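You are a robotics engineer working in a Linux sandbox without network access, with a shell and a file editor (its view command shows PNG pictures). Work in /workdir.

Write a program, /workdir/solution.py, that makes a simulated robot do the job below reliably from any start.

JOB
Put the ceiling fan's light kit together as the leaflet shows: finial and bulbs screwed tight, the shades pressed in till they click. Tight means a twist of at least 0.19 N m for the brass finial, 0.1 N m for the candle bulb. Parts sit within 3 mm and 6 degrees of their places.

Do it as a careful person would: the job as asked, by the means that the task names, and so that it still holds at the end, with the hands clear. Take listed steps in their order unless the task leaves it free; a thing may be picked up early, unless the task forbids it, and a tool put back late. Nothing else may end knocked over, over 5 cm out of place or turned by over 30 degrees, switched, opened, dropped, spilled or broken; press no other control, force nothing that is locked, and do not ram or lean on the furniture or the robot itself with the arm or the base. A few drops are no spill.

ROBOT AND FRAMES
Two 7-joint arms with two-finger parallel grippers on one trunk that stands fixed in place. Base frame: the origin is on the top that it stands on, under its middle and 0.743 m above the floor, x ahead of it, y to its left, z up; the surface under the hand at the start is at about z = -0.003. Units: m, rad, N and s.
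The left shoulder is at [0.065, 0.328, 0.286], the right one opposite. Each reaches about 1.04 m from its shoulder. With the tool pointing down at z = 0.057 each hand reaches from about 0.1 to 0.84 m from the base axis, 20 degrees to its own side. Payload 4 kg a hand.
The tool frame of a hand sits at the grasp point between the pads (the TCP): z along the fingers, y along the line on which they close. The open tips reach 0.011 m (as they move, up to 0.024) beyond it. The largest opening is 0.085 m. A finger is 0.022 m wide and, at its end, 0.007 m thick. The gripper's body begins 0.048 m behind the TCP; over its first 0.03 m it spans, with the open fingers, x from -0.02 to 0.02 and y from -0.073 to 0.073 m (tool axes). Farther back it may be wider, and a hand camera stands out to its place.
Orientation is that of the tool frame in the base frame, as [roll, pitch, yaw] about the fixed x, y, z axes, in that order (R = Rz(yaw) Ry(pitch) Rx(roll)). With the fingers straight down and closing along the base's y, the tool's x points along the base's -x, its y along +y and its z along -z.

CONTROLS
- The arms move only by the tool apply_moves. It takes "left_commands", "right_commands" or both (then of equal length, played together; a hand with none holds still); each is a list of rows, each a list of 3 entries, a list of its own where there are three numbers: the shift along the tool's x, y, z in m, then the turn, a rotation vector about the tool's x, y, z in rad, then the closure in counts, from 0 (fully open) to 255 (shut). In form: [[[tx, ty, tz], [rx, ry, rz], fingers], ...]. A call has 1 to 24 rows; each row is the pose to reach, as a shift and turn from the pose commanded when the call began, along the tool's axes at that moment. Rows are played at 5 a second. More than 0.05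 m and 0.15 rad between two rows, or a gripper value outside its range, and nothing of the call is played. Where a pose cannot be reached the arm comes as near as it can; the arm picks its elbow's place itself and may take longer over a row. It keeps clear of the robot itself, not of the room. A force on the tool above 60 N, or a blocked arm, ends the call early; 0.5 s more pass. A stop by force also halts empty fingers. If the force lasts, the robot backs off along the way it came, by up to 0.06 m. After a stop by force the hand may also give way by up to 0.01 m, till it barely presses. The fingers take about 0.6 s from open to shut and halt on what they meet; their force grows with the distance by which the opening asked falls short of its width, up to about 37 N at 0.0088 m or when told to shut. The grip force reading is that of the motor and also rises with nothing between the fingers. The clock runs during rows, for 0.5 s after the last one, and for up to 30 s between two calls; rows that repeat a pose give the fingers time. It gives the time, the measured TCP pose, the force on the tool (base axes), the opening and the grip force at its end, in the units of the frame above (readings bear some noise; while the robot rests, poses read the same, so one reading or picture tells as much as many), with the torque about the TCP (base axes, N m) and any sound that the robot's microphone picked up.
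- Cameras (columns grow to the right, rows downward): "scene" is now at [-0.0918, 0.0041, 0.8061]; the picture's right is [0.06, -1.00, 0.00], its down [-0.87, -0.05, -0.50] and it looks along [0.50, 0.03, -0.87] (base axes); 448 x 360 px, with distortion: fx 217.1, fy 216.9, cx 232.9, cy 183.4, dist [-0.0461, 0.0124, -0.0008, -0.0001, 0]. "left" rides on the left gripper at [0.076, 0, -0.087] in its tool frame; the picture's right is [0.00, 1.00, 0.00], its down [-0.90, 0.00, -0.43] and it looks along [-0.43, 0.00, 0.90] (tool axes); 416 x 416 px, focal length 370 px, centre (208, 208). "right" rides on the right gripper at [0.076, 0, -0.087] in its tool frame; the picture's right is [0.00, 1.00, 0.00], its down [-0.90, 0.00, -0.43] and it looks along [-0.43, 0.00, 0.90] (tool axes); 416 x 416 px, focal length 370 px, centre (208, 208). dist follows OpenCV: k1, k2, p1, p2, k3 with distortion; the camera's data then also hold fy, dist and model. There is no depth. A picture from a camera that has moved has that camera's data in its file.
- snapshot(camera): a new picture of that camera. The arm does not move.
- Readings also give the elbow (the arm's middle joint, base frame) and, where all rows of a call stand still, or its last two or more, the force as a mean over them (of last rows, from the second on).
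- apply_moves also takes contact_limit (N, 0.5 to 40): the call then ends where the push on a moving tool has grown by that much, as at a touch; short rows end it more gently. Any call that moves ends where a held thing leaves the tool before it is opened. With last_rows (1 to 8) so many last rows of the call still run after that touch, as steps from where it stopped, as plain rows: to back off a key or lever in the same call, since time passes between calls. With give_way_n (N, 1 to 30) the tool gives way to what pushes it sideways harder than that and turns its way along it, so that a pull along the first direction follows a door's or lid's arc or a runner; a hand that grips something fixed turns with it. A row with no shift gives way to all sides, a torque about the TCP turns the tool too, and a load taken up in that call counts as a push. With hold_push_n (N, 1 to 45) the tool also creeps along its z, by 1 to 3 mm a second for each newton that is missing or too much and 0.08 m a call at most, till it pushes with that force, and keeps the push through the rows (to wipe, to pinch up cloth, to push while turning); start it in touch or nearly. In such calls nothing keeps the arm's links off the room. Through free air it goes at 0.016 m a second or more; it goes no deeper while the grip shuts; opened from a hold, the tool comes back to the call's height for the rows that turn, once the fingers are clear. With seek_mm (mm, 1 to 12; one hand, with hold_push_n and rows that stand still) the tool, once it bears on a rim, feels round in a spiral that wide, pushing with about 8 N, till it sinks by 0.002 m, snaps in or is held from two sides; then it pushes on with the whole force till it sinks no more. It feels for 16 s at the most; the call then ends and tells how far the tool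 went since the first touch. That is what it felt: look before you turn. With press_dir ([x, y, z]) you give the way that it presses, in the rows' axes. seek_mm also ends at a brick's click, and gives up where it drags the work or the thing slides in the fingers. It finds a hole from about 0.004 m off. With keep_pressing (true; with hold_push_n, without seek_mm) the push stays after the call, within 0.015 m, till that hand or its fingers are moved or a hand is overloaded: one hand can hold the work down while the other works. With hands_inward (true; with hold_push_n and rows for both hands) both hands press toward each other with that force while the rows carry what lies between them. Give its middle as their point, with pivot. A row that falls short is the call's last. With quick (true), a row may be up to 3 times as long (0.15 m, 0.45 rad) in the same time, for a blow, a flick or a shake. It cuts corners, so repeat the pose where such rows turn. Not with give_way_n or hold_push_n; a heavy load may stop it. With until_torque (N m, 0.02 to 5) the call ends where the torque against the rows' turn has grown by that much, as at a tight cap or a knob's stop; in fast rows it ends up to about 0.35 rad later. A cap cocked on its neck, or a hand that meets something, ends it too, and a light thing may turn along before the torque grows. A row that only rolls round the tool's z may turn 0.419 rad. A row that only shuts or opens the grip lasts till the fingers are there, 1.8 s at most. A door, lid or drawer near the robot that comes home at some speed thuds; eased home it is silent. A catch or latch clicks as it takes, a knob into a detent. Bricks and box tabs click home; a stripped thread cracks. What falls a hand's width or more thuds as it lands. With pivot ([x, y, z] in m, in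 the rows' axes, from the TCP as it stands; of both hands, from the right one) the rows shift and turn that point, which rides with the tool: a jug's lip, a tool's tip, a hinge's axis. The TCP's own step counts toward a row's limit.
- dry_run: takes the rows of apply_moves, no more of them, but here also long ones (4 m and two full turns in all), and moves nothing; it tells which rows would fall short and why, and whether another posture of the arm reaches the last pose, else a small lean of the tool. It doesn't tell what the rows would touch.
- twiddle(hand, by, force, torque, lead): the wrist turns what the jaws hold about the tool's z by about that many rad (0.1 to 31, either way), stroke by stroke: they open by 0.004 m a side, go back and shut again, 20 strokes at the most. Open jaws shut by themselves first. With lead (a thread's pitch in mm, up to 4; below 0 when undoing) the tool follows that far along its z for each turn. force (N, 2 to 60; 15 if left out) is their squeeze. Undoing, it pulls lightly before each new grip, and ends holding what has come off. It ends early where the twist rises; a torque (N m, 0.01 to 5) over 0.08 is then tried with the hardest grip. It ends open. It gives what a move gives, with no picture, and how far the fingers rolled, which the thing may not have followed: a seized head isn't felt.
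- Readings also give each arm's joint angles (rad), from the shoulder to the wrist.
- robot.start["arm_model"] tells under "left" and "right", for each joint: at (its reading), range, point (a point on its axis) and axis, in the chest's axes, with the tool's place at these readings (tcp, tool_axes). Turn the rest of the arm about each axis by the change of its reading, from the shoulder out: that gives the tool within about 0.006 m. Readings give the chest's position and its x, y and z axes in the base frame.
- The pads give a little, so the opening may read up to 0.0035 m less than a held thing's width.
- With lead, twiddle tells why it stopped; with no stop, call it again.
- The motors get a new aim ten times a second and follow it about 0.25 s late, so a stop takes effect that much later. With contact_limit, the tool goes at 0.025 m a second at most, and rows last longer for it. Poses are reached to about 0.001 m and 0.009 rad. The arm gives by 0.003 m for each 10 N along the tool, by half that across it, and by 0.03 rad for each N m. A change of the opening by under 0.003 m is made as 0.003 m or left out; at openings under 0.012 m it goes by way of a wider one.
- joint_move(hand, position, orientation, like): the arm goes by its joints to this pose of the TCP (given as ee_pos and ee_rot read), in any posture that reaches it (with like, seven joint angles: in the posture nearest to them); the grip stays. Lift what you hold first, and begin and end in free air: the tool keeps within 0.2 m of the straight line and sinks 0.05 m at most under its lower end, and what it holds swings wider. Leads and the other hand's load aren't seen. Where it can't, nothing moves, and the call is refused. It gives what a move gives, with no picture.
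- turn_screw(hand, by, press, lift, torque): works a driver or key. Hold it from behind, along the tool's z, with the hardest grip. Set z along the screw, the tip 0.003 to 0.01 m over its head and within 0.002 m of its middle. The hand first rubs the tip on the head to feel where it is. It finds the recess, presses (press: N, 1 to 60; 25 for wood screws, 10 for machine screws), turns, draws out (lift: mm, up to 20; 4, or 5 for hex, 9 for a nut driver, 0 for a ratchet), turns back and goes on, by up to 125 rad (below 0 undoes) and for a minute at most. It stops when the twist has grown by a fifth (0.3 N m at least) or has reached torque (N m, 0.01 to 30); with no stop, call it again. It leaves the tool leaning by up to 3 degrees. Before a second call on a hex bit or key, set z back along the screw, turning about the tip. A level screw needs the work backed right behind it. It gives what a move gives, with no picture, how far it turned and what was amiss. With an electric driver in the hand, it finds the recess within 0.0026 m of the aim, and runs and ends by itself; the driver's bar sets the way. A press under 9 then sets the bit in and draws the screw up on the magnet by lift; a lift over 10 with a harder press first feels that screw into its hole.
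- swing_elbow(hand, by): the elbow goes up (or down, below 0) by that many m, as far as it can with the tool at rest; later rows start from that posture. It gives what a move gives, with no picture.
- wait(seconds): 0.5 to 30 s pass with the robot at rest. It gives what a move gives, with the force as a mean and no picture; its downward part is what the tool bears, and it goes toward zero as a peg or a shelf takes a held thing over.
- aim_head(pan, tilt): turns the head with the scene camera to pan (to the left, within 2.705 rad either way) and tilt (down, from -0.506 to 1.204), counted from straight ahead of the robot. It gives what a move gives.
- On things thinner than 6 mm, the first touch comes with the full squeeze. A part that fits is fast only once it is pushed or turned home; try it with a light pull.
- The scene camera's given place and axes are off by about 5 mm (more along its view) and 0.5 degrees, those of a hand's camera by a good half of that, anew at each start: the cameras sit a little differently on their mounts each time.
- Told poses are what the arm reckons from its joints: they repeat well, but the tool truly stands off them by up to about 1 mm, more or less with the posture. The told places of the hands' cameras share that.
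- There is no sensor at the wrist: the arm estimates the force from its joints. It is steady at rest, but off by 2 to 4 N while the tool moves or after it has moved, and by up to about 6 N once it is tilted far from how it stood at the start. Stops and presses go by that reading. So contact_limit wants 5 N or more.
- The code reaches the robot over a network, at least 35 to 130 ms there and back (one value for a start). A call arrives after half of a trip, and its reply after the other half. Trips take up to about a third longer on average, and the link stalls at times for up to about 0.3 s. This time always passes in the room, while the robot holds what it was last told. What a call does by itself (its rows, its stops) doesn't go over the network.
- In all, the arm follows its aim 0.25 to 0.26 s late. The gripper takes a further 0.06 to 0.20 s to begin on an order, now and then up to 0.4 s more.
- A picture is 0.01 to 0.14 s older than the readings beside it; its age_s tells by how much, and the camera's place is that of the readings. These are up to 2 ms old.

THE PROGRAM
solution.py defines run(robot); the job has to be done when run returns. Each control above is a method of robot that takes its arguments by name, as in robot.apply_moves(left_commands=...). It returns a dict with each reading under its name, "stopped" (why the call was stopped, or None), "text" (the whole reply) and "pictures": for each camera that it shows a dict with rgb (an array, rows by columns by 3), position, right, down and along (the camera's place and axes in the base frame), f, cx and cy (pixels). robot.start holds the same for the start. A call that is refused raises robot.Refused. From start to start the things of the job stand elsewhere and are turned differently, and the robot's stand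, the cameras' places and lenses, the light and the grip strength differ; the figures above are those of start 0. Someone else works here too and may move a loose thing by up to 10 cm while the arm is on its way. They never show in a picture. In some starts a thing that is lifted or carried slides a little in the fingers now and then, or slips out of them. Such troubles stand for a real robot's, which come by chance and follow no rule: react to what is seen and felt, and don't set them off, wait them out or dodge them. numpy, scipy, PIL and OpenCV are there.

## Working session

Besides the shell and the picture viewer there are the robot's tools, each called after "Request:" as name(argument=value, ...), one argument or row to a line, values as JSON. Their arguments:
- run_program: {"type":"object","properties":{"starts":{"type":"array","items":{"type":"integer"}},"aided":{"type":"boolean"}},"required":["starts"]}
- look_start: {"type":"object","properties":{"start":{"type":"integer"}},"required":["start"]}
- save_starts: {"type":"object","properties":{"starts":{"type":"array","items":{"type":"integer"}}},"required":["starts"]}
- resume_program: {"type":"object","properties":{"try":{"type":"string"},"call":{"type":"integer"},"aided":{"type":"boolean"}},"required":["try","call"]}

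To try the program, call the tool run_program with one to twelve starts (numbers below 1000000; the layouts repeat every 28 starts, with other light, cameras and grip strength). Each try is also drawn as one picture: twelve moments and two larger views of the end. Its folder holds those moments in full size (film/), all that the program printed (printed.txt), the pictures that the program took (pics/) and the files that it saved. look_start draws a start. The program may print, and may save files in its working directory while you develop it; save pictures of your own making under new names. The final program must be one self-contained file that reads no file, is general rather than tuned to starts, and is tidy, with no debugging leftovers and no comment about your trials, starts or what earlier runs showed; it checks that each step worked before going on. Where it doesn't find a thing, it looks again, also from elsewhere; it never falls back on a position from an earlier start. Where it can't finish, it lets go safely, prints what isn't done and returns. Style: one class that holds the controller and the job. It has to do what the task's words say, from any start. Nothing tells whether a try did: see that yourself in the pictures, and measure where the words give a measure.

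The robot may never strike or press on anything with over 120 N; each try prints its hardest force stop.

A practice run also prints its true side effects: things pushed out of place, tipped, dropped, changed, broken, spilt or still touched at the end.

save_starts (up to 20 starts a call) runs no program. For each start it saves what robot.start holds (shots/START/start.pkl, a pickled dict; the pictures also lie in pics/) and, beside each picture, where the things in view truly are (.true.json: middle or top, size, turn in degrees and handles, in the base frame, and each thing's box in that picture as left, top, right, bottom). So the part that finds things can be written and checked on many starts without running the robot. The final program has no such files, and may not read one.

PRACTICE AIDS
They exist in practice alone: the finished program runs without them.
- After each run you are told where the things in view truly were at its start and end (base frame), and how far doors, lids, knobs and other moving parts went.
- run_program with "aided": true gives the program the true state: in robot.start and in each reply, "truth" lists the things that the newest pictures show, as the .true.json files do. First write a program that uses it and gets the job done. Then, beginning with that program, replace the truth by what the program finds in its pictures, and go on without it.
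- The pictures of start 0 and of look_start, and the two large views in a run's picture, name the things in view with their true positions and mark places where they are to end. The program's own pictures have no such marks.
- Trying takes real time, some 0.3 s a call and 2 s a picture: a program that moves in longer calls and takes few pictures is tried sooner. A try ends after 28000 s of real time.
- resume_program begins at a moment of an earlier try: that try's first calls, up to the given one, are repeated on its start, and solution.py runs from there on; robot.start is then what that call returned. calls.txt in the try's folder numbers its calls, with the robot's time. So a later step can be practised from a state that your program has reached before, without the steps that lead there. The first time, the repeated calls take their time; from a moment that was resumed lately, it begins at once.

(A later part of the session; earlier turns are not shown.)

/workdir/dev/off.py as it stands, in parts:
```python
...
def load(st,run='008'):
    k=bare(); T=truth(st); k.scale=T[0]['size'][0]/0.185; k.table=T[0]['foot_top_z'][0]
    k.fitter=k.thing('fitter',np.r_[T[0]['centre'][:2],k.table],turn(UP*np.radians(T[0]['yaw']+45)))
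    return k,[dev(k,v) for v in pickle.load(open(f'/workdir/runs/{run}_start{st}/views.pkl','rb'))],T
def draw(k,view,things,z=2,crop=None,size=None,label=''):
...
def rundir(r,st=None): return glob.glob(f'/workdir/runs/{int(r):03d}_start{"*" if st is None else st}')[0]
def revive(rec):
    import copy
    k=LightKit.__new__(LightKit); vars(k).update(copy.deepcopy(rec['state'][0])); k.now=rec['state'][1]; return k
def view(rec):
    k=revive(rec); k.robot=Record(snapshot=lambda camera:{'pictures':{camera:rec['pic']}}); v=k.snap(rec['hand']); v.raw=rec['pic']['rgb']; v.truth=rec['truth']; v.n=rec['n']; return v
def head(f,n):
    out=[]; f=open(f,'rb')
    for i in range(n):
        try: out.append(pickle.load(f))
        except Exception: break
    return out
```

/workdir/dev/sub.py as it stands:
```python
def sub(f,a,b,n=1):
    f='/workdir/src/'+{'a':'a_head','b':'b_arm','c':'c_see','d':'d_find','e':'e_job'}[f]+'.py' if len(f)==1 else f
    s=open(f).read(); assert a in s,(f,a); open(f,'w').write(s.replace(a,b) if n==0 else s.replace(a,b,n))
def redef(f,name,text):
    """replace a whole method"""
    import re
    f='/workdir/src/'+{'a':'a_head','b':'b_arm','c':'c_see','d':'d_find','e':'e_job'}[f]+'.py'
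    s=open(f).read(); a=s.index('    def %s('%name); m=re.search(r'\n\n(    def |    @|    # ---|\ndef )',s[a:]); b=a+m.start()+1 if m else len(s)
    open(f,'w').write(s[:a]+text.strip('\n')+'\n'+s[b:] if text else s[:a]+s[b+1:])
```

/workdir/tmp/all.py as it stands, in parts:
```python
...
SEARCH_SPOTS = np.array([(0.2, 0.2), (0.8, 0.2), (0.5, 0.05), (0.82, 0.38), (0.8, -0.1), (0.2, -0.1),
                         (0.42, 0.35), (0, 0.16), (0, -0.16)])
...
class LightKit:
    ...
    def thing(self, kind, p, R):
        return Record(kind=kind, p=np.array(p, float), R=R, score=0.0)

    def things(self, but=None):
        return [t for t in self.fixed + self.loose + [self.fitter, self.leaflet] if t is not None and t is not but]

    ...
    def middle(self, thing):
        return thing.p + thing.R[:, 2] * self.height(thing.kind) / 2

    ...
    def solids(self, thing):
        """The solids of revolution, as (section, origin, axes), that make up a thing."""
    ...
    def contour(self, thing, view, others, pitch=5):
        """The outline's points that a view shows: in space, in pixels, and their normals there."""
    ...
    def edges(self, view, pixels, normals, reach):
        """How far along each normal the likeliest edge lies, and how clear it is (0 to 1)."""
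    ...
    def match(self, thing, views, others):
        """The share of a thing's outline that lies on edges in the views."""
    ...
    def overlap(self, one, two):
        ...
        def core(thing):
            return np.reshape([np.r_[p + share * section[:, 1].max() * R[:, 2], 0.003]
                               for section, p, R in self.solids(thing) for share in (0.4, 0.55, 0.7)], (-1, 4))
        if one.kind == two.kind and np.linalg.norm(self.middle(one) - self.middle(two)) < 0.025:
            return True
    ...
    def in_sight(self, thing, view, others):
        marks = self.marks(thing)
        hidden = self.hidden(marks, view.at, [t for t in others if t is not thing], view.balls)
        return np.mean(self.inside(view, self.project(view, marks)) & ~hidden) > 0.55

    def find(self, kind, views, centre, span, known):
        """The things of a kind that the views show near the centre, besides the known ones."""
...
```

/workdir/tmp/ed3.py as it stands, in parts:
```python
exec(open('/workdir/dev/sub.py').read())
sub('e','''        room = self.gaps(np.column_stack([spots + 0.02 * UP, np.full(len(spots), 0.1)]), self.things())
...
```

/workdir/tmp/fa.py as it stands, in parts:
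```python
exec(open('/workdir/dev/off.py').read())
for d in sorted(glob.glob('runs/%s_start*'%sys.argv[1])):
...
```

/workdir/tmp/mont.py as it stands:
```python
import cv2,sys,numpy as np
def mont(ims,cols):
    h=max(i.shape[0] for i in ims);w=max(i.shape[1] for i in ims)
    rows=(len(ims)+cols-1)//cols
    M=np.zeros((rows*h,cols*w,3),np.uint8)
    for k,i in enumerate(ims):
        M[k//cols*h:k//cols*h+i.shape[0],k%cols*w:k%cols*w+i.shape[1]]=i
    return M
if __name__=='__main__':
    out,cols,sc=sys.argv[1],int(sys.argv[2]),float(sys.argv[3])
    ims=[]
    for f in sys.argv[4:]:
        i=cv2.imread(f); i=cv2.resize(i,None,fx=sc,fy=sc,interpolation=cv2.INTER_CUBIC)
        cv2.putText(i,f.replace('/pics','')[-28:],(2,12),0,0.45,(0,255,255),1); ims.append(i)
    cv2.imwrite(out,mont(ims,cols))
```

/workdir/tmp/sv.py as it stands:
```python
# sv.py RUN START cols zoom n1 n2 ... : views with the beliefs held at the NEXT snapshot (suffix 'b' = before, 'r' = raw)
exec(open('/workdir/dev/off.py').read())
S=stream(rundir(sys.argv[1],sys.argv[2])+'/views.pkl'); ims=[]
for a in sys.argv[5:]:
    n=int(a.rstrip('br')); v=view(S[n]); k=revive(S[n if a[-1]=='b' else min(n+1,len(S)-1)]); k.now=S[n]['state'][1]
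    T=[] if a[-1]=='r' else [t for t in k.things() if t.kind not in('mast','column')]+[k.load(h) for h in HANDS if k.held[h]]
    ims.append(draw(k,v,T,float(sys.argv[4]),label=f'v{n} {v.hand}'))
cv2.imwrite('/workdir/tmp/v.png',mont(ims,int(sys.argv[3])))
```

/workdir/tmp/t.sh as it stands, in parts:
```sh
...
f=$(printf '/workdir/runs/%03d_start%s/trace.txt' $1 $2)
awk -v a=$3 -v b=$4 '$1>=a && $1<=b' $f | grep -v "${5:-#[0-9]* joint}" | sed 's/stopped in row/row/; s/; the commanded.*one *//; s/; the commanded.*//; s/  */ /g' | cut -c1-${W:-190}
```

View /workdir/tmp/v.png

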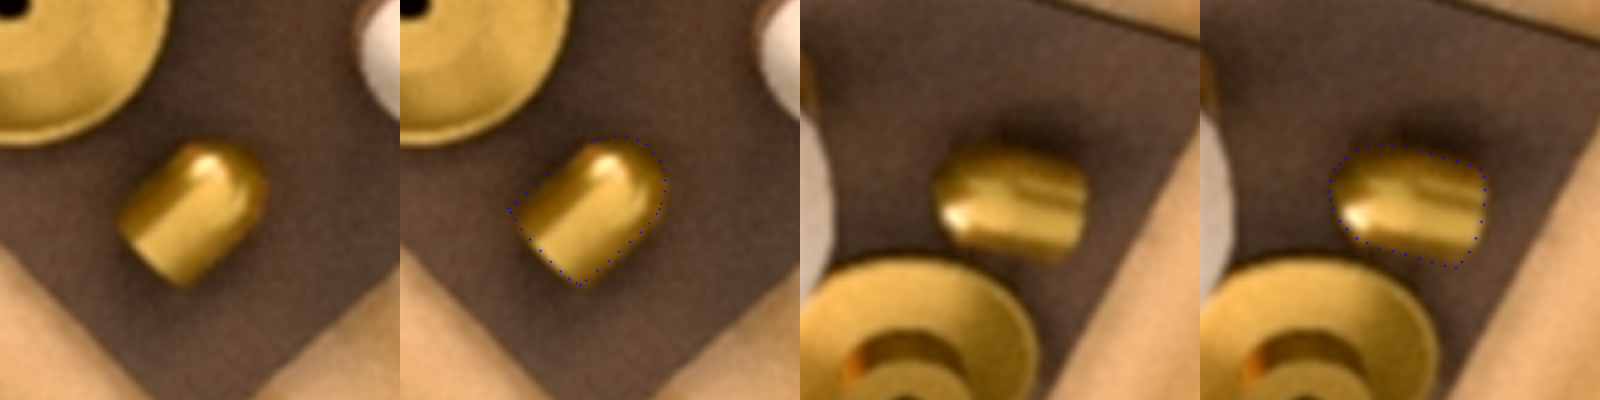

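```bash
cd /workdir && cat > tmp/b42.py <<'EOF'
exec(open('/workdir/dev/off.py').read())
S=head(rundir(46,42)+'/views.pkl',26); k=revive(S[11]); V=[view(S[n]) for n in (9,10)]
G=[t for t in k.loose if t.kind=='shade']; k.loose=[t for t in k.loose if t.kind in('board','cover')]
ims=[]
for v in V:
    im=draw(k,v,[],2)
    for g in G:
        _,px,no=k.contour(g,v,k.things(),3); off,cl=k.edges(v,px,no,1.4); sc=cl*np.exp(-0.5*(off/1.4)**2); print(len(px),sc.mean())
        for u,s in zip((px+.5)*2,sc): cv2.circle(im,(int(u[0]),int(u[1])),1,(0,int(255*s),int(255*(1-s))),-1)
    ims.append(im)
cv2.imwrite('tmp/v.png',mont(ims,2))
EOF
python3 tmp/b42.py; grep "found <shade\|refit <shade" runs/046_start42/trace.txt | sed 's/  */ /g' | cut -c1-120 | head -30
```

```text
228 0.6824651367409523
228 0.6371073803081584
109 0.11138740691662109
110 0.18924520277232046
 97.1 26 found <shade [0.3222 0.2754 0.0297] [0.02 0.98 0.19] 0.49>
 97.1 26 found <shade [0.2833 0.2759 0.0307] [0.02 0.98 0.19] 0.48>
 135.0 44 found <shade [0.7342 0.1078 0.0395] [-0.01 0.01 1. ] 0.77>
 135.0 44 found <shade [0.7449 0.2411 0.0401] [-0.01 -0. 1. ] 0.75>
 135.0 44 found <shade [0.9123 0.2562 0.0399] [-0.01 -0. 1. ] 0.68>
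 135.0 44 found <shade [0.8553 0.083 0.0394] [-0. 0.01 1. ] 0.67>
 187.4 61 refit <shade [0.7448 0.2415 0.0392] [-0. -0. 1.] 0.82> [v15 v16] True
 202.0 66 refit <shade [0.7349 0.1077 0.0405] [-0.01 0. 1. ] 0.76> [v17 v18] True
 273.2 72 refit <shade [0.3222 0.2754 0.0297] [0.02 0.98 0.19] 0.49> [v22 v23] False
 273.2 72 refit <shade [0.2833 0.2759 0.0307] [0.02 0.98 0.19] 0.48> [v22 v23] False
 356.4 82 refit <shade [0.7335 0.1074 0.0391] [-0.01 0. 1. ] 0.78> [v31 v32] True
 356.4 85 found <shade [0.854 0.0827 0.0399] [-0. -0. 1.] 0.76>
 391.4 86 refit <shade [0.7344 0.1077 0.0394] [-0.01 0.01 1. ] 0.80> [v35 v36] True
 391.4 86 refit <shade [0.7453 0.2411 0.0402] [-0.01 -0.01 1. ] 0.78> [v35 v36] True
 391.4 86 refit <shade [0.8557 0.0832 0.0395] [-0. 0. 1.] 0.67> [v35 v36] True
 391.4 92 found <shade [0.9124 0.256 0.0402] [-0. 0.01 1. ] 0.69>
 419.4 98 refit <shade [0.7337 0.1078 0.0392] [-0. 0. 1.] 0.78> [v37 v38] True
 445.0 99 refit <shade [0.7343 0.1074 0.0399] [-0.01 0.01 1. ] 0.82> [v41 v42] True
 445.0 99 refit <shade [0.7447 0.2407 0.0398] [-0.01 0. 1. ] 0.76> [v41 v42] True
 445.0 99 refit <shade [0.8554 0.0831 0.0393] [-0.01 0. 1. ] 0.65> [v41 v42] True
 467.0 105 refit <shade [0.7443 0.2409 0.0395] [-0. 0. 1.] 0.76> [v43 v44] True
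 495.7 107 refit <shade [0.7341 0.1082 0.0394] [-0.01 -0. 1. ] 0.76> [v47 v48] True
 495.7 107 refit <shade [0.7447 0.2407 0.0398] [-0.01 0.01 1. ] 0.78> [v47 v48] True
 495.7 107 refit <shade [0.8553 0.0833 0.0391] [-0.01 0. 1. ] 0.69> [v47 v48] True
 495.7 107 refit <shade [0.9126 0.2565 0.0392] [-0.01 0. 1. ] 0.60> [v47 v48] True
 516.2 113 refit <shade [0.8549 0.0831 0.0392] [-0. 0. 1.] 0.76> [v49 v50] True
 548.2 115 refit <shade [0.7346 0.1081 0.0386] [-0. -0. 1.] 0.76> [v53 v54] True
 548.2 115 refit <shade [0.7454 0.2406 0.0392] [-0.01 0.01 1. ] 0.82> [v53 v54] True
 548.2 115 refit <shade [0.8561 0.0833 0.0387] [-0.01 0. 1. ] 0.75> [v53 v54] True
 573.1 122 refit <shade [0.7445 0.2412 0.0394] [ 0. -0. 1.] 0.76> [v55 v56] True
```

View /workdir/tmp/v.png

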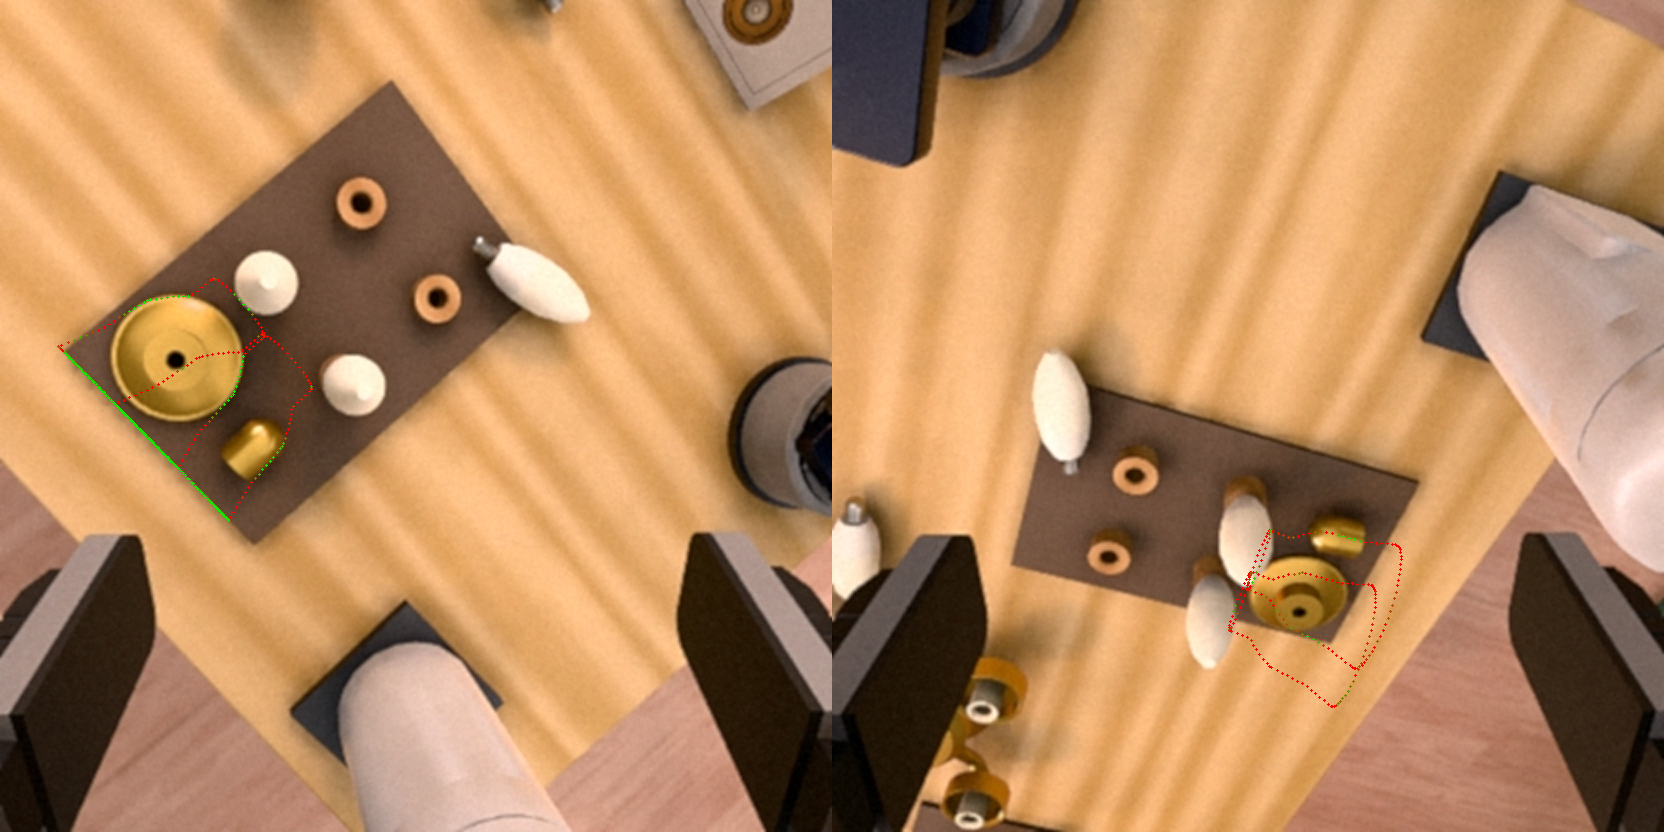

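```bash
cd /workdir && cat > tmp/e.py <<'EOF'
exec(open('dev/sub.py').read())
sub('d','''            return np.reshape([np.r_[p + share * section[:, 1].max() * R[:, 2], 0.003]
                               for section, p, R in self.solids(thing) for share in (0.4, 0.55, 0.7)], (-1, 4))
''','''            sizes = [(*section.max(0), p, R[:, 2]) for section, p, R in self.solids(thing)]
            return np.reshape([np.r_[p + share * h * axis, 0.6 * min(r, share * h, h - share * h)]
                               for r, h, p, axis in sizes for share in (0.3, 0.5, 0.7)], (-1, 4))
''')
EOF
python3 tmp/e.py
cat > tmp/fp2.py <<'EOF'
# all candidates (score>0.3) in the search view pairs: old score, dedup score, per-view scores, true or false
exec(open('/workdir/dev/off.py').read())
import re
SEEN=0.3
def m2(k,thing,views,others,cell):
    marks=[np.zeros(6)]
    for v in views:
        _,px,no=k.contour(thing,v,others,3)
        if len(px):
            i=np.unique(np.round(px/cell),axis=0,return_index=True)[1] if cell else slice(None)
            slack=0.8+0.0007*v.f/np.linalg.norm(v.at-thing.p); off,cl=k.edges(v,px[i],no[i],slack); marks.append(cl*np.exp(-0.5*(off/slack)**2))
    return np.concatenate(marks).mean()
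out=[]
D=sorted(glob.glob('runs/04[456]_start*'))[int(sys.argv[1])::2]
for d in D:
    L=open(d+'/trace.txt').read().split('>search')[1].split('STEP')[0]; ns=[int(x) for x in re.findall(r'snap \w+ v(\d+)',L)][:6]
    S=head(d+'/views.pkl',ns[-1]+2); kk=revive(S[-1]); true=[t for t in kk.loose if t.score>0.5 or t.kind in('board','finial')]
    k=revive(S[ns[1]])
    for j in range(0,len(ns),2):
        V=[view(S[n]) for n in ns[j:j+2]]
        for kind in ('board','cover','shade','bulb','finial'):
            k.loose=[t for t in true if ['board','cover','shade','bulb','finial'].index(t.kind)<['board','cover','shade','bulb','finial'].index(kind)]
            if kind=='board': continue
            K=k.things()
            for t in k.find(kind,V,np.r_[SEARCH_SPOTS[j//2],0],0.24,K):
                ok=any(u.kind==kind and np.linalg.norm(k.middle(u)-k.middle(t))<0.012 for u in true)
                out.append((d[5:],ns[j],kind,ok,t.score,m2(k,t,V,K,2.0),m2(k,t,V,K,3.0),[k.match(t,[v],K) for v in V if k.in_sight(t,v,K)],k.middle(t)))
    pickle.dump(out,open('tmp/fp%s.pkl'%sys.argv[1],'wb'))
print('done')
EOF
(python3 tmp/fp2.py 0 > tmp/o1.txt 2>&1 &) ; (python3 tmp/fp2.py 1 > tmp/o2.txt 2>&1 &) ; grep -n "!measure_load\|!set_in" runs/046_start43/trace.txt | sed 's/  */ /g' | cut -c1-100; grep -n '!' runs/046_start69/trace.txt | sed 's/  */ /g' | cut -c1-100
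```

```text
543: 872.6 105 !measure_load RuntimeError('the bulb is not to be made out in the hand')
544: 872.6 105 !set_in RuntimeError('the bulb is not to be made out in the hand')
574: 925.1 109 !measure_load RuntimeError('the bulb is not to be made out in the hand')
575: 925.1 109 !set_in RuntimeError('the bulb is not to be made out in the hand')
724:1168.5 124 !measure_load RuntimeError('the bulb is not to be made out in the hand')
725:1168.5 124 !set_in RuntimeError('the bulb is not to be made out in the hand')
755:1237.5 128 !measure_load RuntimeError('the bulb is not to be made out in the hand')
756:1237.5 128 !set_in RuntimeError('the bulb is not to be made out in the hand')
787:1312.6 132 !measure_load RuntimeError('the bulb is not to be made out in the hand')
788:1312.6 132 !set_in RuntimeError('the bulb is not to be made out in the hand')
817:1376.0 136 !measure_load RuntimeError('the bulb is not to be made out in the hand')
818:1376.0 136 !set_in RuntimeError('the bulb is not to be made out in the hand')
162: 302.5 58 !call Refused('it found no way there; nothing moved')
164: 304.3 58 !call Refused('it found no way there; nothing moved')
275: 583.9 62 !screw RuntimeError('the finial is not tight')
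583:1099.4 87 !call Refused('it found no way there; nothing moved')
698:1269.4 94 !call Refused('it found no way there; nothing moved')
735:1318.0 103 !hold_fitter RuntimeError('there is no clear way for the right arm')
736:1318.0 103 !screw RuntimeError('there is no clear way for the right arm')
846:1513.9 116 !call Refused('it found no way there; nothing moved')
848:1517.2 116 !call Refused('it found no way there; nothing moved')
```

```bash
cd /workdir && sed -n '515,545p;566,575p;596,604p;714,725p;748,755p;780,787p;810,817p;838,850p' runs/046_start43/trace.txt | grep -v "#[0-9]* \|off\|fitter" | sed 's/  */ /g' | cut -c1-150
```

```text
 843.9 101 refit <bulb [0.1862 0.0281 0.0096] [-0.98 0.21 0.06] 0.74> [v69 v70] True
 843.9 102 plans <bulb [0.1862 0.0281 0.0096] [-0.98 0.21 0.06] 0.74> 13 [plan(13.1 right direct=True z=[ 0.19 -0.05 -0.98] lean=75)]
 847.4 102 snap right v71 [0.076 0.053 0.151] [ 0.59 -0.13 -0.8 ]
 847.4 102 refit <bulb [0.1859 0.0282 0.0093] [-0.98 0.21 0.06] 0.76> [v69 v70 v71] True
 853.5 102 >set_in right
 864.3 102 snap left v72 [0.52 0.33 0.322] [-0. -0.7 -0.72]
 869.7 103 snap left v73 [0.656 0.198 0.198] [-0.81 -0.27 -0.52]
 872.6 103 snap left v74 [0.548 0.334 0.15 ] [-0.3 -0.91 -0.3 ]
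 872.6 103 snap right v75 [0.41 0.123 0.212] [ 0.74 0.2 -0.65]
 872.6 104 refit <bulb [0.4844 0.143 0.1082] [-0. -0. 1.] 0.00> [v73 v74 v75] False
 872.6 105 refit <bulb [0.4844 0.143 0.1082] [-0. -0. 1.] 0.00> [v73 v74 v75] False
 872.6 105 !measure_load RuntimeError('the bulb is not to be made out in the hand')
 872.6 105 !set_in RuntimeError('the bulb is not to be made out in the hand')
 872.6 105 >take_stock
 922.1 107 snap left v79 [0.656 0.196 0.198] [-0.81 -0.26 -0.52]
 925.1 107 snap left v80 [0.547 0.333 0.149] [-0.3 -0.91 -0.3 ]
 925.1 107 snap right v81 [0.411 0.122 0.212] [ 0.73 0.2 -0.65]
 925.1 108 refit <bulb [0.4842 0.1419 0.1081] [-0. -0. 1.] 0.00> [v79 v80 v81] False
 925.1 109 refit <bulb [0.4842 0.1419 0.1081] [-0. -0. 1.] 0.00> [v79 v80 v81] False
 925.1 109 !measure_load RuntimeError('the bulb is not to be made out in the hand')
 925.1 109 !set_in RuntimeError('the bulb is not to be made out in the hand')
 978.0 111 snap left v85 [0.63 0.248 0.197] [-0.69 -0.5 -0.52]
 984.4 111 snap left v86 [0.366 0.306 0.15 ] [ 0.56 -0.77 -0.29]
 984.4 111 snap right v87 [0.41 0.123 0.212] [ 0.73 0.2 -0.65]
1159.6 122 snap left v100 [0.708 0.087 0.275] [-0.56 -0.41 -0.72]
1168.5 122 snap left v101 [0.37 0.238 0.187] [ 0.56 -0.77 -0.3 ]
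1168.5 122 snap right v102 [ 0.484 -0.001 0.213] [ 0.73 -0.2 -0.65]
1168.5 123 refit <bulb [ 0.5596 -0.021 0.1072] [ 0. -0. 1.] 0.00> [v100 v101 v102] False
1168.5 124 refit <bulb [ 0.5596 -0.021 0.1072] [ 0. -0. 1.] 0.00> [v100 v101 v102] False
1168.5 124 !measure_load RuntimeError('the bulb is not to be made out in the hand')
1168.5 124 !set_in RuntimeError('the bulb is not to be made out in the hand')
1237.5 127 snap left v107 [0.372 0.236 0.187] [ 0.56 -0.77 -0.3 ]
1237.5 127 snap right v108 [ 0.484 -0.003 0.213] [ 0.73 -0.2 -0.65]
1237.5 128 refit <bulb [ 0.5608 -0.0231 0.1071] [0. 0. 1.] 0.00> [v106 v107 v108] False
1237.5 128 refit <bulb [ 0.5608 -0.0231 0.1071] [0. 0. 1.] 0.00> [v106 v107 v108] False
1237.5 128 !measure_load RuntimeError('the bulb is not to be made out in the hand')
1312.6 131 snap left v113 [0.372 0.237 0.188] [ 0.56 -0.77 -0.29]
1312.6 131 snap right v114 [ 0.484 -0.002 0.213] [ 0.74 -0.2 -0.65]
1312.6 132 refit <bulb [ 0.5611 -0.0218 0.1074] [-0. 0. 1.] 0.00> [v112 v113 v114] False
1312.6 132 refit <bulb [ 0.5611 -0.0218 0.1074] [-0. 0. 1.] 0.00> [v112 v113 v114] False
1312.6 132 !measure_load RuntimeError('the bulb is not to be made out in the hand')
1368.8 134 snap left v118 [0.743 0.108 0.225] [-0.69 -0.5 -0.52]
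1376.0 134 snap left v119 [0.462 0.282 0.186] [ 0.29 -0.91 -0.29]
1376.0 134 snap right v120 [ 0.485 -0.003 0.213] [ 0.73 -0.2 -0.65]
1376.0 135 refit <bulb [ 0.5613 -0.0231 0.1075] [0. 0. 1.] 0.00> [v118 v119 v120] False
1376.0 136 refit <bulb [ 0.5613 -0.0231 0.1075] [0. 0. 1.] 0.00> [v118 v119 v120] False
1376.0 136 !measure_load RuntimeError('the bulb is not to be made out in the hand')
1433.8 138 snap left v124 [0.71 0.084 0.277] [-0.56 -0.41 -0.72]
1441.2 138 snap left v125 [0.462 0.284 0.187] [ 0.29 -0.91 -0.29]
1441.2 138 snap right v126 [ 0.485 -0.002 0.214] [ 0.73 -0.2 -0.65]
1441.2 139 refit <bulb [ 0.5616 -0.022 0.108 ] [ 0. -0. 1.] 0.00> [v124 v125 v126] False
1441.2 140 refit <bulb [ 0.5597 -0.022 0.0953] [ 0.04 -0.03 1. ] 0.45> [v124 v125 v126] True
1441.2 140 measure_load right [v124 v125 v126] -> <bulb [ 0.5597 -0.022 0.0952] [ 0.04 -0.03 1. ] 0.45>
```

```bash
cd /workdir && sed -n '225,345p' runs/046_start69/trace.txt | grep -v "joint\|off" | sed 's/  */ /g; s/stopped in row/row/; s/; the commanded.*//' | cut -c1-150
```

```text
 417.3 61 #144 apply l [0.4986, 0.0021, 0.0994] F[-5.1, 1.1, 0.2] M-0.13 w0.0411 rows14 
 422.6 61 #145 apply l [0.4915, -0.0007, 0.0986] F[-8.1, -1.3, 1.7] M-0.16 w0.0267 rows20 
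 425.1 61 #146 apply l [0.4877, -0.0023, 0.0984] F[0.7, 0.0, 0.6] M-0.15 w0.0408 rows2 
 430.1 61 #147 apply l [0.5011, 0.0026, 0.1003] F[-6.4, 0.9, 1.6] M-0.12 w0.0417 rows14 
 435.6 61 #148 apply l [0.4921, -0.0008, 0.0985] F[-9.4, -2.6, 2.5] M-0.08 w0.0267 rows20 
 437.7 61 #149 apply l [0.4894, -0.0022, 0.0979] F[0.3, 0.0, 0.0] M-0.14 w0.0408 rows2 
 442.6 61 #150 apply l [0.5002, 0.0039, 0.0968] F[-6.6, 0.7, -0.9] M-0.22 w0.0417 rows14 
 448.4 61 #151 apply l [0.4955, -0.003, 0.0974] F[-1.6, -4.6, 0.2] M-0.07 w0.0267 rows24 
 452.2 61 #152 apply l [0.492, 0.0016, 0.0973] F[-8.7, -3.3, 0.6] M-0.18 w0.0267 rows16 
 454.9 61 #153 apply l [0.488, -0.0008, 0.0966] F[1.3, -0.2, 0.3] M-0.03 w0.0408 rows2 
 460.1 61 #154 apply l [0.5006, 0.0046, 0.0967] F[-5.8, 0.9, 0.7] M-0.22 w0.0411 rows14 
 465.5 61 #155 apply l [0.4952, -0.0032, 0.0968] F[-3.4, -4.5, 0.2] M0.01 w0.0276 rows24 
 469.3 61 #156 apply l [0.492, 0.0018, 0.0965] F[-6.5, -3.5, 1.1] M-0.15 w0.0276 rows16 
 471.9 61 #157 apply l [0.4883, -0.001, 0.0962] F[2.1, 0.9, 0.3] M-0.1 w0.0405 rows2 
 477.0 61 #158 apply l [0.5004, 0.0052, 0.0977] F[-6.0, -1.1, 1.4] M-0.12 w0.0411 rows14 
 482.4 61 #159 apply l [0.4956, -0.003, 0.0965] F[-3.2, -5.7, 0.1] M-0.15 w0.0273 rows24 
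 486.2 61 #160 apply l [0.4925, 0.0016, 0.096] F[-7.5, -2.6, -0.9] M-0.1 w0.0273 rows16 
 488.7 61 #161 apply l [0.4892, -0.0006, 0.0955] F[1.1, 0.4, -1.7] M-0.12 w0.0411 rows2 
 493.8 61 #162 apply l [0.4999, 0.0053, 0.0982] F[-5.7, -0.1, 2.0] M-0.12 w0.0417 rows14 
 499.1 61 #163 apply l [0.4954, -0.0029, 0.0961] F[-1.3, -5.0, -0.4] M-0.05 w0.0267 rows24 
 502.9 61 #164 apply l [0.492, 0.0019, 0.096] F[-7.2, -1.6, -0.1] M-0.15 w0.0267 rows16 
 505.3 61 #165 apply l [0.4896, 0.0, 0.0957] F[0.7, 1.8, -0.2] M-0.14 w0.0408 rows2 
 510.4 61 #166 apply l [0.4993, 0.0038, 0.0979] F[-4.8, 1.5, 0.5] M-0.1 w0.0411 rows14 
 515.8 61 #167 apply l [0.4958, -0.0033, 0.0969] F[-3.7, -4.8, -1.9] M0.03 w0.0273 rows24 
 519.6 61 #168 apply l [0.4925, 0.0018, 0.0966] F[-7.6, -1.9, 0.0] M0.02 w0.0267 rows16 
 522.1 61 #169 apply l [0.4898, -0.0006, 0.0961] F[0.6, 2.1, -0.8] M-0.01 w0.0408 rows2 
 527.2 61 #170 apply l [0.4992, 0.0047, 0.0968] F[-4.0, 0.4, 0.1] M-0.04 w0.0411 rows14 
 532.5 61 #171 apply l [0.4955, -0.0028, 0.0968] F[-1.8, -4.3, 0.2] M-0.06 w0.0267 rows24 
 536.3 61 #172 apply l [0.4922, 0.0021, 0.0966] F[-8.1, -2.7, -1.8] M-0.02 w0.0267 rows16 
 538.8 61 #173 apply l [0.4891, -0.001, 0.0959] F[0.7, -0.3, -0.6] M-0.1 w0.0408 rows2 
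 544.1 61 #174 apply l [0.4993, 0.005, 0.0973] F[-4.3, -1.2, 1.0] M-0.08 w0.0411 rows14 
 549.5 61 #175 apply l [0.496, -0.0029, 0.0972] F[-3.1, -8.7, -0.9] M-0.08 w0.0267 rows24 
 553.3 61 #176 apply l [0.492, 0.0021, 0.0967] F[-8.9, -1.7, 0.6] M-0.02 w0.0267 rows16 
 556.0 61 #177 apply l [0.489, -0.0003, 0.0963] F[0.9, 1.5, -1.2] M-0.12 w0.0408 rows2 
 561.1 61 #178 apply l [0.4991, 0.005, 0.0967] F[-2.2, 0.1, -0.4] M-0.27 w0.0411 rows14 
 561.1 61 >let_go left 0.0408
 562.5 61 #179 apply l [0.5026, 0.0066, 0.1578] F[0.6, -0.4, -0.8] M-0.18 w0.0408 rows4 
 562.5 61 >let_go right 0.0675
 563.7 61 #180 apply r [0.4207, 0.0728, 0.0511] F[1.5, -0.1, -0.1] M-0.02 w0.0681 rows2 
 565.0 61 #181 apply r [0.3772, 0.0712, 0.0934] F[0.6, -1.0, 0.8] M0.09 w0.0681 rows4 
 575.9 61 #184 apply r [0.4049, 0.0002, 0.1551] F[-1.2, -0.6, -1.3] M0.14 w0.0852 rows2 
 575.9 61 snap right v33 [ 0.315 -0.058 0.199] [ 0.81 0.26 -0.52]
 583.9 62 snap right v34 [0.43 0.201 0.15 ] [ 0.3 -0.91 -0.3 ]
 583.9 62 refit <fitter [ 0.4921 -0.004 0.0434] [0.77 0.64 0. ] 0.61> [v33 v34] True
 583.9 62 gauge <finial [ 0.4922 -0.0034 0.0847] [-0.01 -0. 1. ] 0.44> None [v33 v34] -> True
 583.9 62 !screw RuntimeError('the finial is not tight')
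 583.9 62 >take_stock
 583.9 62 >withdraw
 598.0 63 snap right v35 [ 0.493 -0.122 0.49 ] [-0. 0.27 -0.96]
 605.4 63 snap right v36 [0.422 0.21 0.447] [ 0.16 -0.48 -0.87]
 605.4 63 refit <fitter [ 0.492 -0.0036 0.0435] [0.77 0.64 0. ] 0.66> [v35 v36] True
 616.9 63 #198 apply l [0.4863, 0.1, 0.1657] F[2.6, 0.0, -1.7] M-0.53 w0.0849 rows2 
 616.9 63 snap left v37 [0.428 0.19 0.211] [ 0.26 -0.81 -0.52]
 627.6 63 snap left v38 [ 0.37 -0.17 0.211] [ 0.5 0.69 -0.52]
 633.3 64 refit <fitter [ 0.4921 -0.0036 0.0432] [0.77 0.64 0. ] 0.71> [v37 v38] True
 633.3 64 gauge <finial [ 0.4922 -0.0037 0.0881] [-0. 0.01 1. ] 0.82> None [v37 v38] -> True
 633.3 64 has_dropped <finial [ 0.4922 -0.0037 0.0881] [-0. 0.01 1. ] 0.82> None -> True
 633.3 64 STEP at call 204 scale 1.058 table -0.0068
 633.3 64 >screw finial None
 633.3 64 >hold_fitter None [ 0.4921 -0.0036 0.1067] 0.0408
 635.2 64 #205 apply r [0.3264, -0.4916, 0.4517] F[0.2, 1.4, -1.0] M-0.16 w0.0681 rows2 
 642.2 64 snap right v39 [0.262 0.08 0.099] [ 0.94 -0.04 -0.33]
 642.2 64 refit <fitter [ 0.4919 -0.0033 0.0438] [0.77 0.64 0. ] 0.57> [v39] True
 643.5 64 #209 apply r [0.4006, 0.0739, 0.0716] F[0.9, -0.5, 1.4] M0.25 w0.0681 rows2 
 645.3 64 #210 apply r [0.421, 0.074, 0.0508] F[-0.3, -0.7, 0.5] M0.31 w0.0681 rows6 
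 646.6 65 #211 apply r [0.4212, 0.0747, 0.0514] F[0.7, -0.5, 0.0] M0.36 w0.0549 rows2 
 648.0 65 #212 apply l [0.326, 0.4916, 0.4515] F[1.9, -0.6, -1.2] M-0.08 w0.0405 rows2 
 658.7 65 hold_fitter None [ 0.4921 -0.0036 0.1067] 0.0408 -> left
 658.7 65 snap left v40 [0.471 0.07 0.253] [ 0.12 -0.42 -0.9 ]
 658.7 65 refit <fitter [ 0.49 -0.0041 0.0433] [0.79 0.61 0. ] 0.75> [v40] True
 660.1 65 #215 apply l [0.4895, -0.0042, 0.1287] F[0.9, 1.3, -0.6] M-0.05 w0.0405 rows2 
 662.1 65 #216 apply l [0.49, -0.0037, 0.0967] F[1.8, 0.1, 0.7] M-0.18 w0.0405 rows7 
 667.8 65 #217 apply l [0.4897, -0.005, 0.0962] F[-1.4, -1.7, 0.4] M-0.08 w0.0273 rows24 
 671.6 65 #218 apply l [0.4894, -0.0042, 0.0957] F[-2.0, -2.5, 0.0] M-0.04 w0.0273 rows16 
 672.8 65 #219 apply l [0.4901, -0.0036, 0.0972] F[1.1, 0.0, 0.4] M-0.06 w0.0405 rows2 
 677.7 65 #220 apply l [0.4902, -0.0037, 0.0965] F[1.6, 1.1, -0.8] M-0.1 w0.0405 rows14 
 683.5 65 #221 apply l [0.4899, -0.0053, 0.0961] F[-1.5, -2.7, -0.6] M-0.07 w0.0273 rows24 
 687.3 65 #222 apply l [0.4893, -0.0039, 0.0955] F[-0.9, -0.6, -0.3] M-0.05 w0.0273 rows16 
 688.9 65 #223 apply l [0.4894, -0.0042, 0.0955] F[1.8, 1.4, -0.9] M0.0 w0.0405 rows2 
 694.1 65 #224 apply l [0.4911, -0.0036, 0.0989] F[1.5, 0.1, -0.2] M-0.09 w0.0405 rows14 
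 699.0 65 #225 apply l [0.4891, -0.0055, 0.0967] F[2.2, 0.9, -1.3] M-0.39 w0.0267 rows24 row 22 (left hand): the torque grew by the amount asked
 700.4 65 #226 apply l [0.4885, -0.0058, 0.0968] F[1.1, 1.1, -1.4] M0.0 w0.0408 rows2 
 703.3 65 #227 apply l [0.4907, -0.0047, 0.0963] F[0.5, 0.7, -2.5] M-0.13 w0.0408 rows7 
 704.8 65 #228 apply l [0.4876, -0.0053, 0.0971] F[1.6, 2.3, 0.9] M-0.3 w0.0273 rows24 row 5 (left hand): the torque grew by the amount asked
 704.8 65 >let_go left 0.0408
 706.0 65 #229 apply l [0.4872, -0.0055, 0.0969] F[0.5, 1.7, 1.2] M-0.07 w0.0411 rows2 
 707.6 65 #230 apply l [0.4871, -0.0051, 0.1574] F[1.5, -0.5, -0.4] M-0.12 w0.0411 rows5 
 707.6 65 >let_go right 0.0675
 708.8 65 #231 apply r [0.4225, 0.077, 0.0504] F[-0.6, -0.6, 0.0] M0.17 w0.0681 rows2 
 710.3 65 #232 apply r [0.3795, 0.078, 0.0936] F[2.0, -1.1, 0.3] M0.11 w0.0681 rows5 
 718.6 65 #235 apply r [0.4121, 0.0518, 0.147] F[2.1, -0.5, 0.4] M-0.02 w0.0852 rows2 
 718.6 65 snap right v41 [0.32 0.12 0.149] [ 0.77 -0.56 -0.29]
 726.5 65 snap right v42 [ 0.431 -0.182 0.2 ] [ 0.26 0.81 -0.52]
 726.5 66 refit <fitter [ 0.4866 -0.0043 0.0435] [0.82 0.57 0. ] 0.63> [v41 v42] True
 726.5 66 gauge <finial [ 0.4863 -0.0043 0.0849] [0.01 0.01 1. ] 0.63> None [v41 v42] -> True
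```

```bash
cd /workdir && sed -n '203,226p;296,306p' runs/046_start69/trace.txt | grep -v "off" | sed 's/  */ /g; s/stopped in row/row/; s/; the commanded.*//' | cut -c1-150; sed -n '143,147p' runs/046_start69/calls.txt | cut -c1-400; python3 tmp/sv.py 46 43 3 1.2 73 74 75 106 107 108 124 125 126
```

```text
 346.1 60 #125 apply l [0.326, 0.4921, 0.4513] F[0.5, 1.8, -0.2] M-0.02 w0.0408 rows2 
 349.9 61 #126 joint l [0.4957, -0.0014, 0.1663] dq 0.03 q[ 0.66 0.68 0.03 1.34 -0.02 1.13 -2.48] 
 349.9 61 hold_fitter None [0.4968 0.0001 0.1068] 0.0408 -> left
 349.9 61 snap left v32 [0.475 0.072 0.254] [ 0.12 -0.41 -0.9 ]
 349.9 61 refit <fitter [0.4948 0.0004 0.0432] [0.74 0.68 0. ] 0.77> [v32] True
 351.1 61 #128 apply l [0.4946, 0.0009, 0.1388] F[0.7, 0.8, -0.4] M-0.12 w0.0408 rows1 
 353.1 61 #129 apply l [0.4945, 0.0008, 0.1056] F[0.5, -0.1, 0.5] M0.01 w0.0408 rows7 
 358.7 61 #130 apply l [0.495, 0.0, 0.1066] F[-0.2, 0.6, 0.2] M-0.1 w0.0273 rows20 
 359.9 61 #131 apply l [0.495, 0.0, 0.1065] F[1.1, 0.8, 0.4] M-0.1 w0.0411 rows2 
 364.8 61 #132 apply l [0.4946, -0.0005, 0.1052] F[0.4, 0.6, 0.7] M-0.23 w0.0411 rows14 
 372.6 61 #133 apply l [0.4933, 0.0004, 0.1038] F[-4.1, -2.1, -1.0] M-0.08 w0.0273 rows20 
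 374.6 61 #134 apply l [0.4932, 0.0002, 0.1038] F[-0.3, 1.3, -1.1] M-0.1 w0.0411 rows2 
 379.6 61 #135 apply l [0.4971, 0.0013, 0.1042] F[-1.2, 1.6, -0.7] M-0.12 w0.0411 rows14 
 385.0 61 #136 apply l [0.4922, -0.0005, 0.1029] F[-2.5, -2.6, -1.9] M-0.17 w0.0273 rows20 
 387.0 61 #137 apply l [0.492, -0.0007, 0.1027] F[2.0, -0.5, -2.4] M-0.13 w0.0408 rows2 
 392.0 61 #138 apply l [0.4965, 0.0008, 0.1035] F[0.4, 0.2, -1.5] M-0.12 w0.0408 rows14 
 397.4 61 #139 apply l [0.4914, -0.0009, 0.1016] F[-6.8, 0.4, 1.9] M-0.16 w0.0276 rows20 
 399.4 61 #140 apply l [0.4899, -0.0016, 0.1015] F[2.0, 2.2, 0.2] M-0.15 w0.0405 rows2 
 404.5 61 #141 apply l [0.4973, 0.0023, 0.1012] F[-2.8, -0.3, 0.3] M-0.13 w0.0408 rows14 
 409.8 61 #142 apply l [0.4925, -0.001, 0.1013] F[-8.9, -1.0, 1.5] M-0.02 w0.0267 rows20 
 412.3 61 #143 apply l [0.49, -0.002, 0.1009] F[0.3, 0.2, -0.4] M-0.09 w0.0408 rows2 
 417.3 61 #144 apply l [0.4986, 0.0021, 0.0994] F[-5.1, 1.1, 0.2] M-0.13 w0.0411 rows14 
 422.6 61 #145 apply l [0.4915, -0.0007, 0.0986] F[-8.1, -1.3, 1.7] M-0.16 w0.0267 rows20 
 633.3 64 refit <fitter [ 0.4921 -0.0036 0.0432] [0.77 0.64 0. ] 0.71> [v37 v38] True
 633.3 64 gauge <finial [ 0.4922 -0.0037 0.0881] [-0. 0.01 1. ] 0.82> None [v37 v38] -> True
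 633.3 64 has_dropped <finial [ 0.4922 -0.0037 0.0881] [-0. 0.01 1. ] 0.82> None -> True
 633.3 64 STEP at call 204 scale 1.058 table -0.0068
 633.3 64 >screw finial None
 633.3 64 >hold_fitter None [ 0.4921 -0.0036 0.1067] 0.0408
 635.2 64 #205 apply r [0.3264, -0.4916, 0.4517] F[0.2, 1.4, -1.0] M-0.16 w0.0681 rows2 
 639.1 64 #206 joint r [0.5372, -0.3796, 0.4184] dq 0.02 q[ 0.49 0.35 0. 1.59 1.05 1.52 -0.13] 
 642.2 64 #207 joint r [0.3774, 0.0753, 0.0922] dq 0.02 q[ 1.32 0.75 -0.02 1.94 1.32 0.81 0.64] 
 642.2 64 snap right v39 [0.262 0.08 0.099] [ 0.94 -0.04 -0.33]
 642.2 64 refit <fitter [ 0.4919 -0.0033 0.0438] [0.77 0.64 0. ] 0.57> [v39] True
143 412.3 s apply_moves
144 417.3 s apply_moves
145 422.6 s apply_moves
146 425.1 s apply_moves
147 430.1 s apply_moves
```

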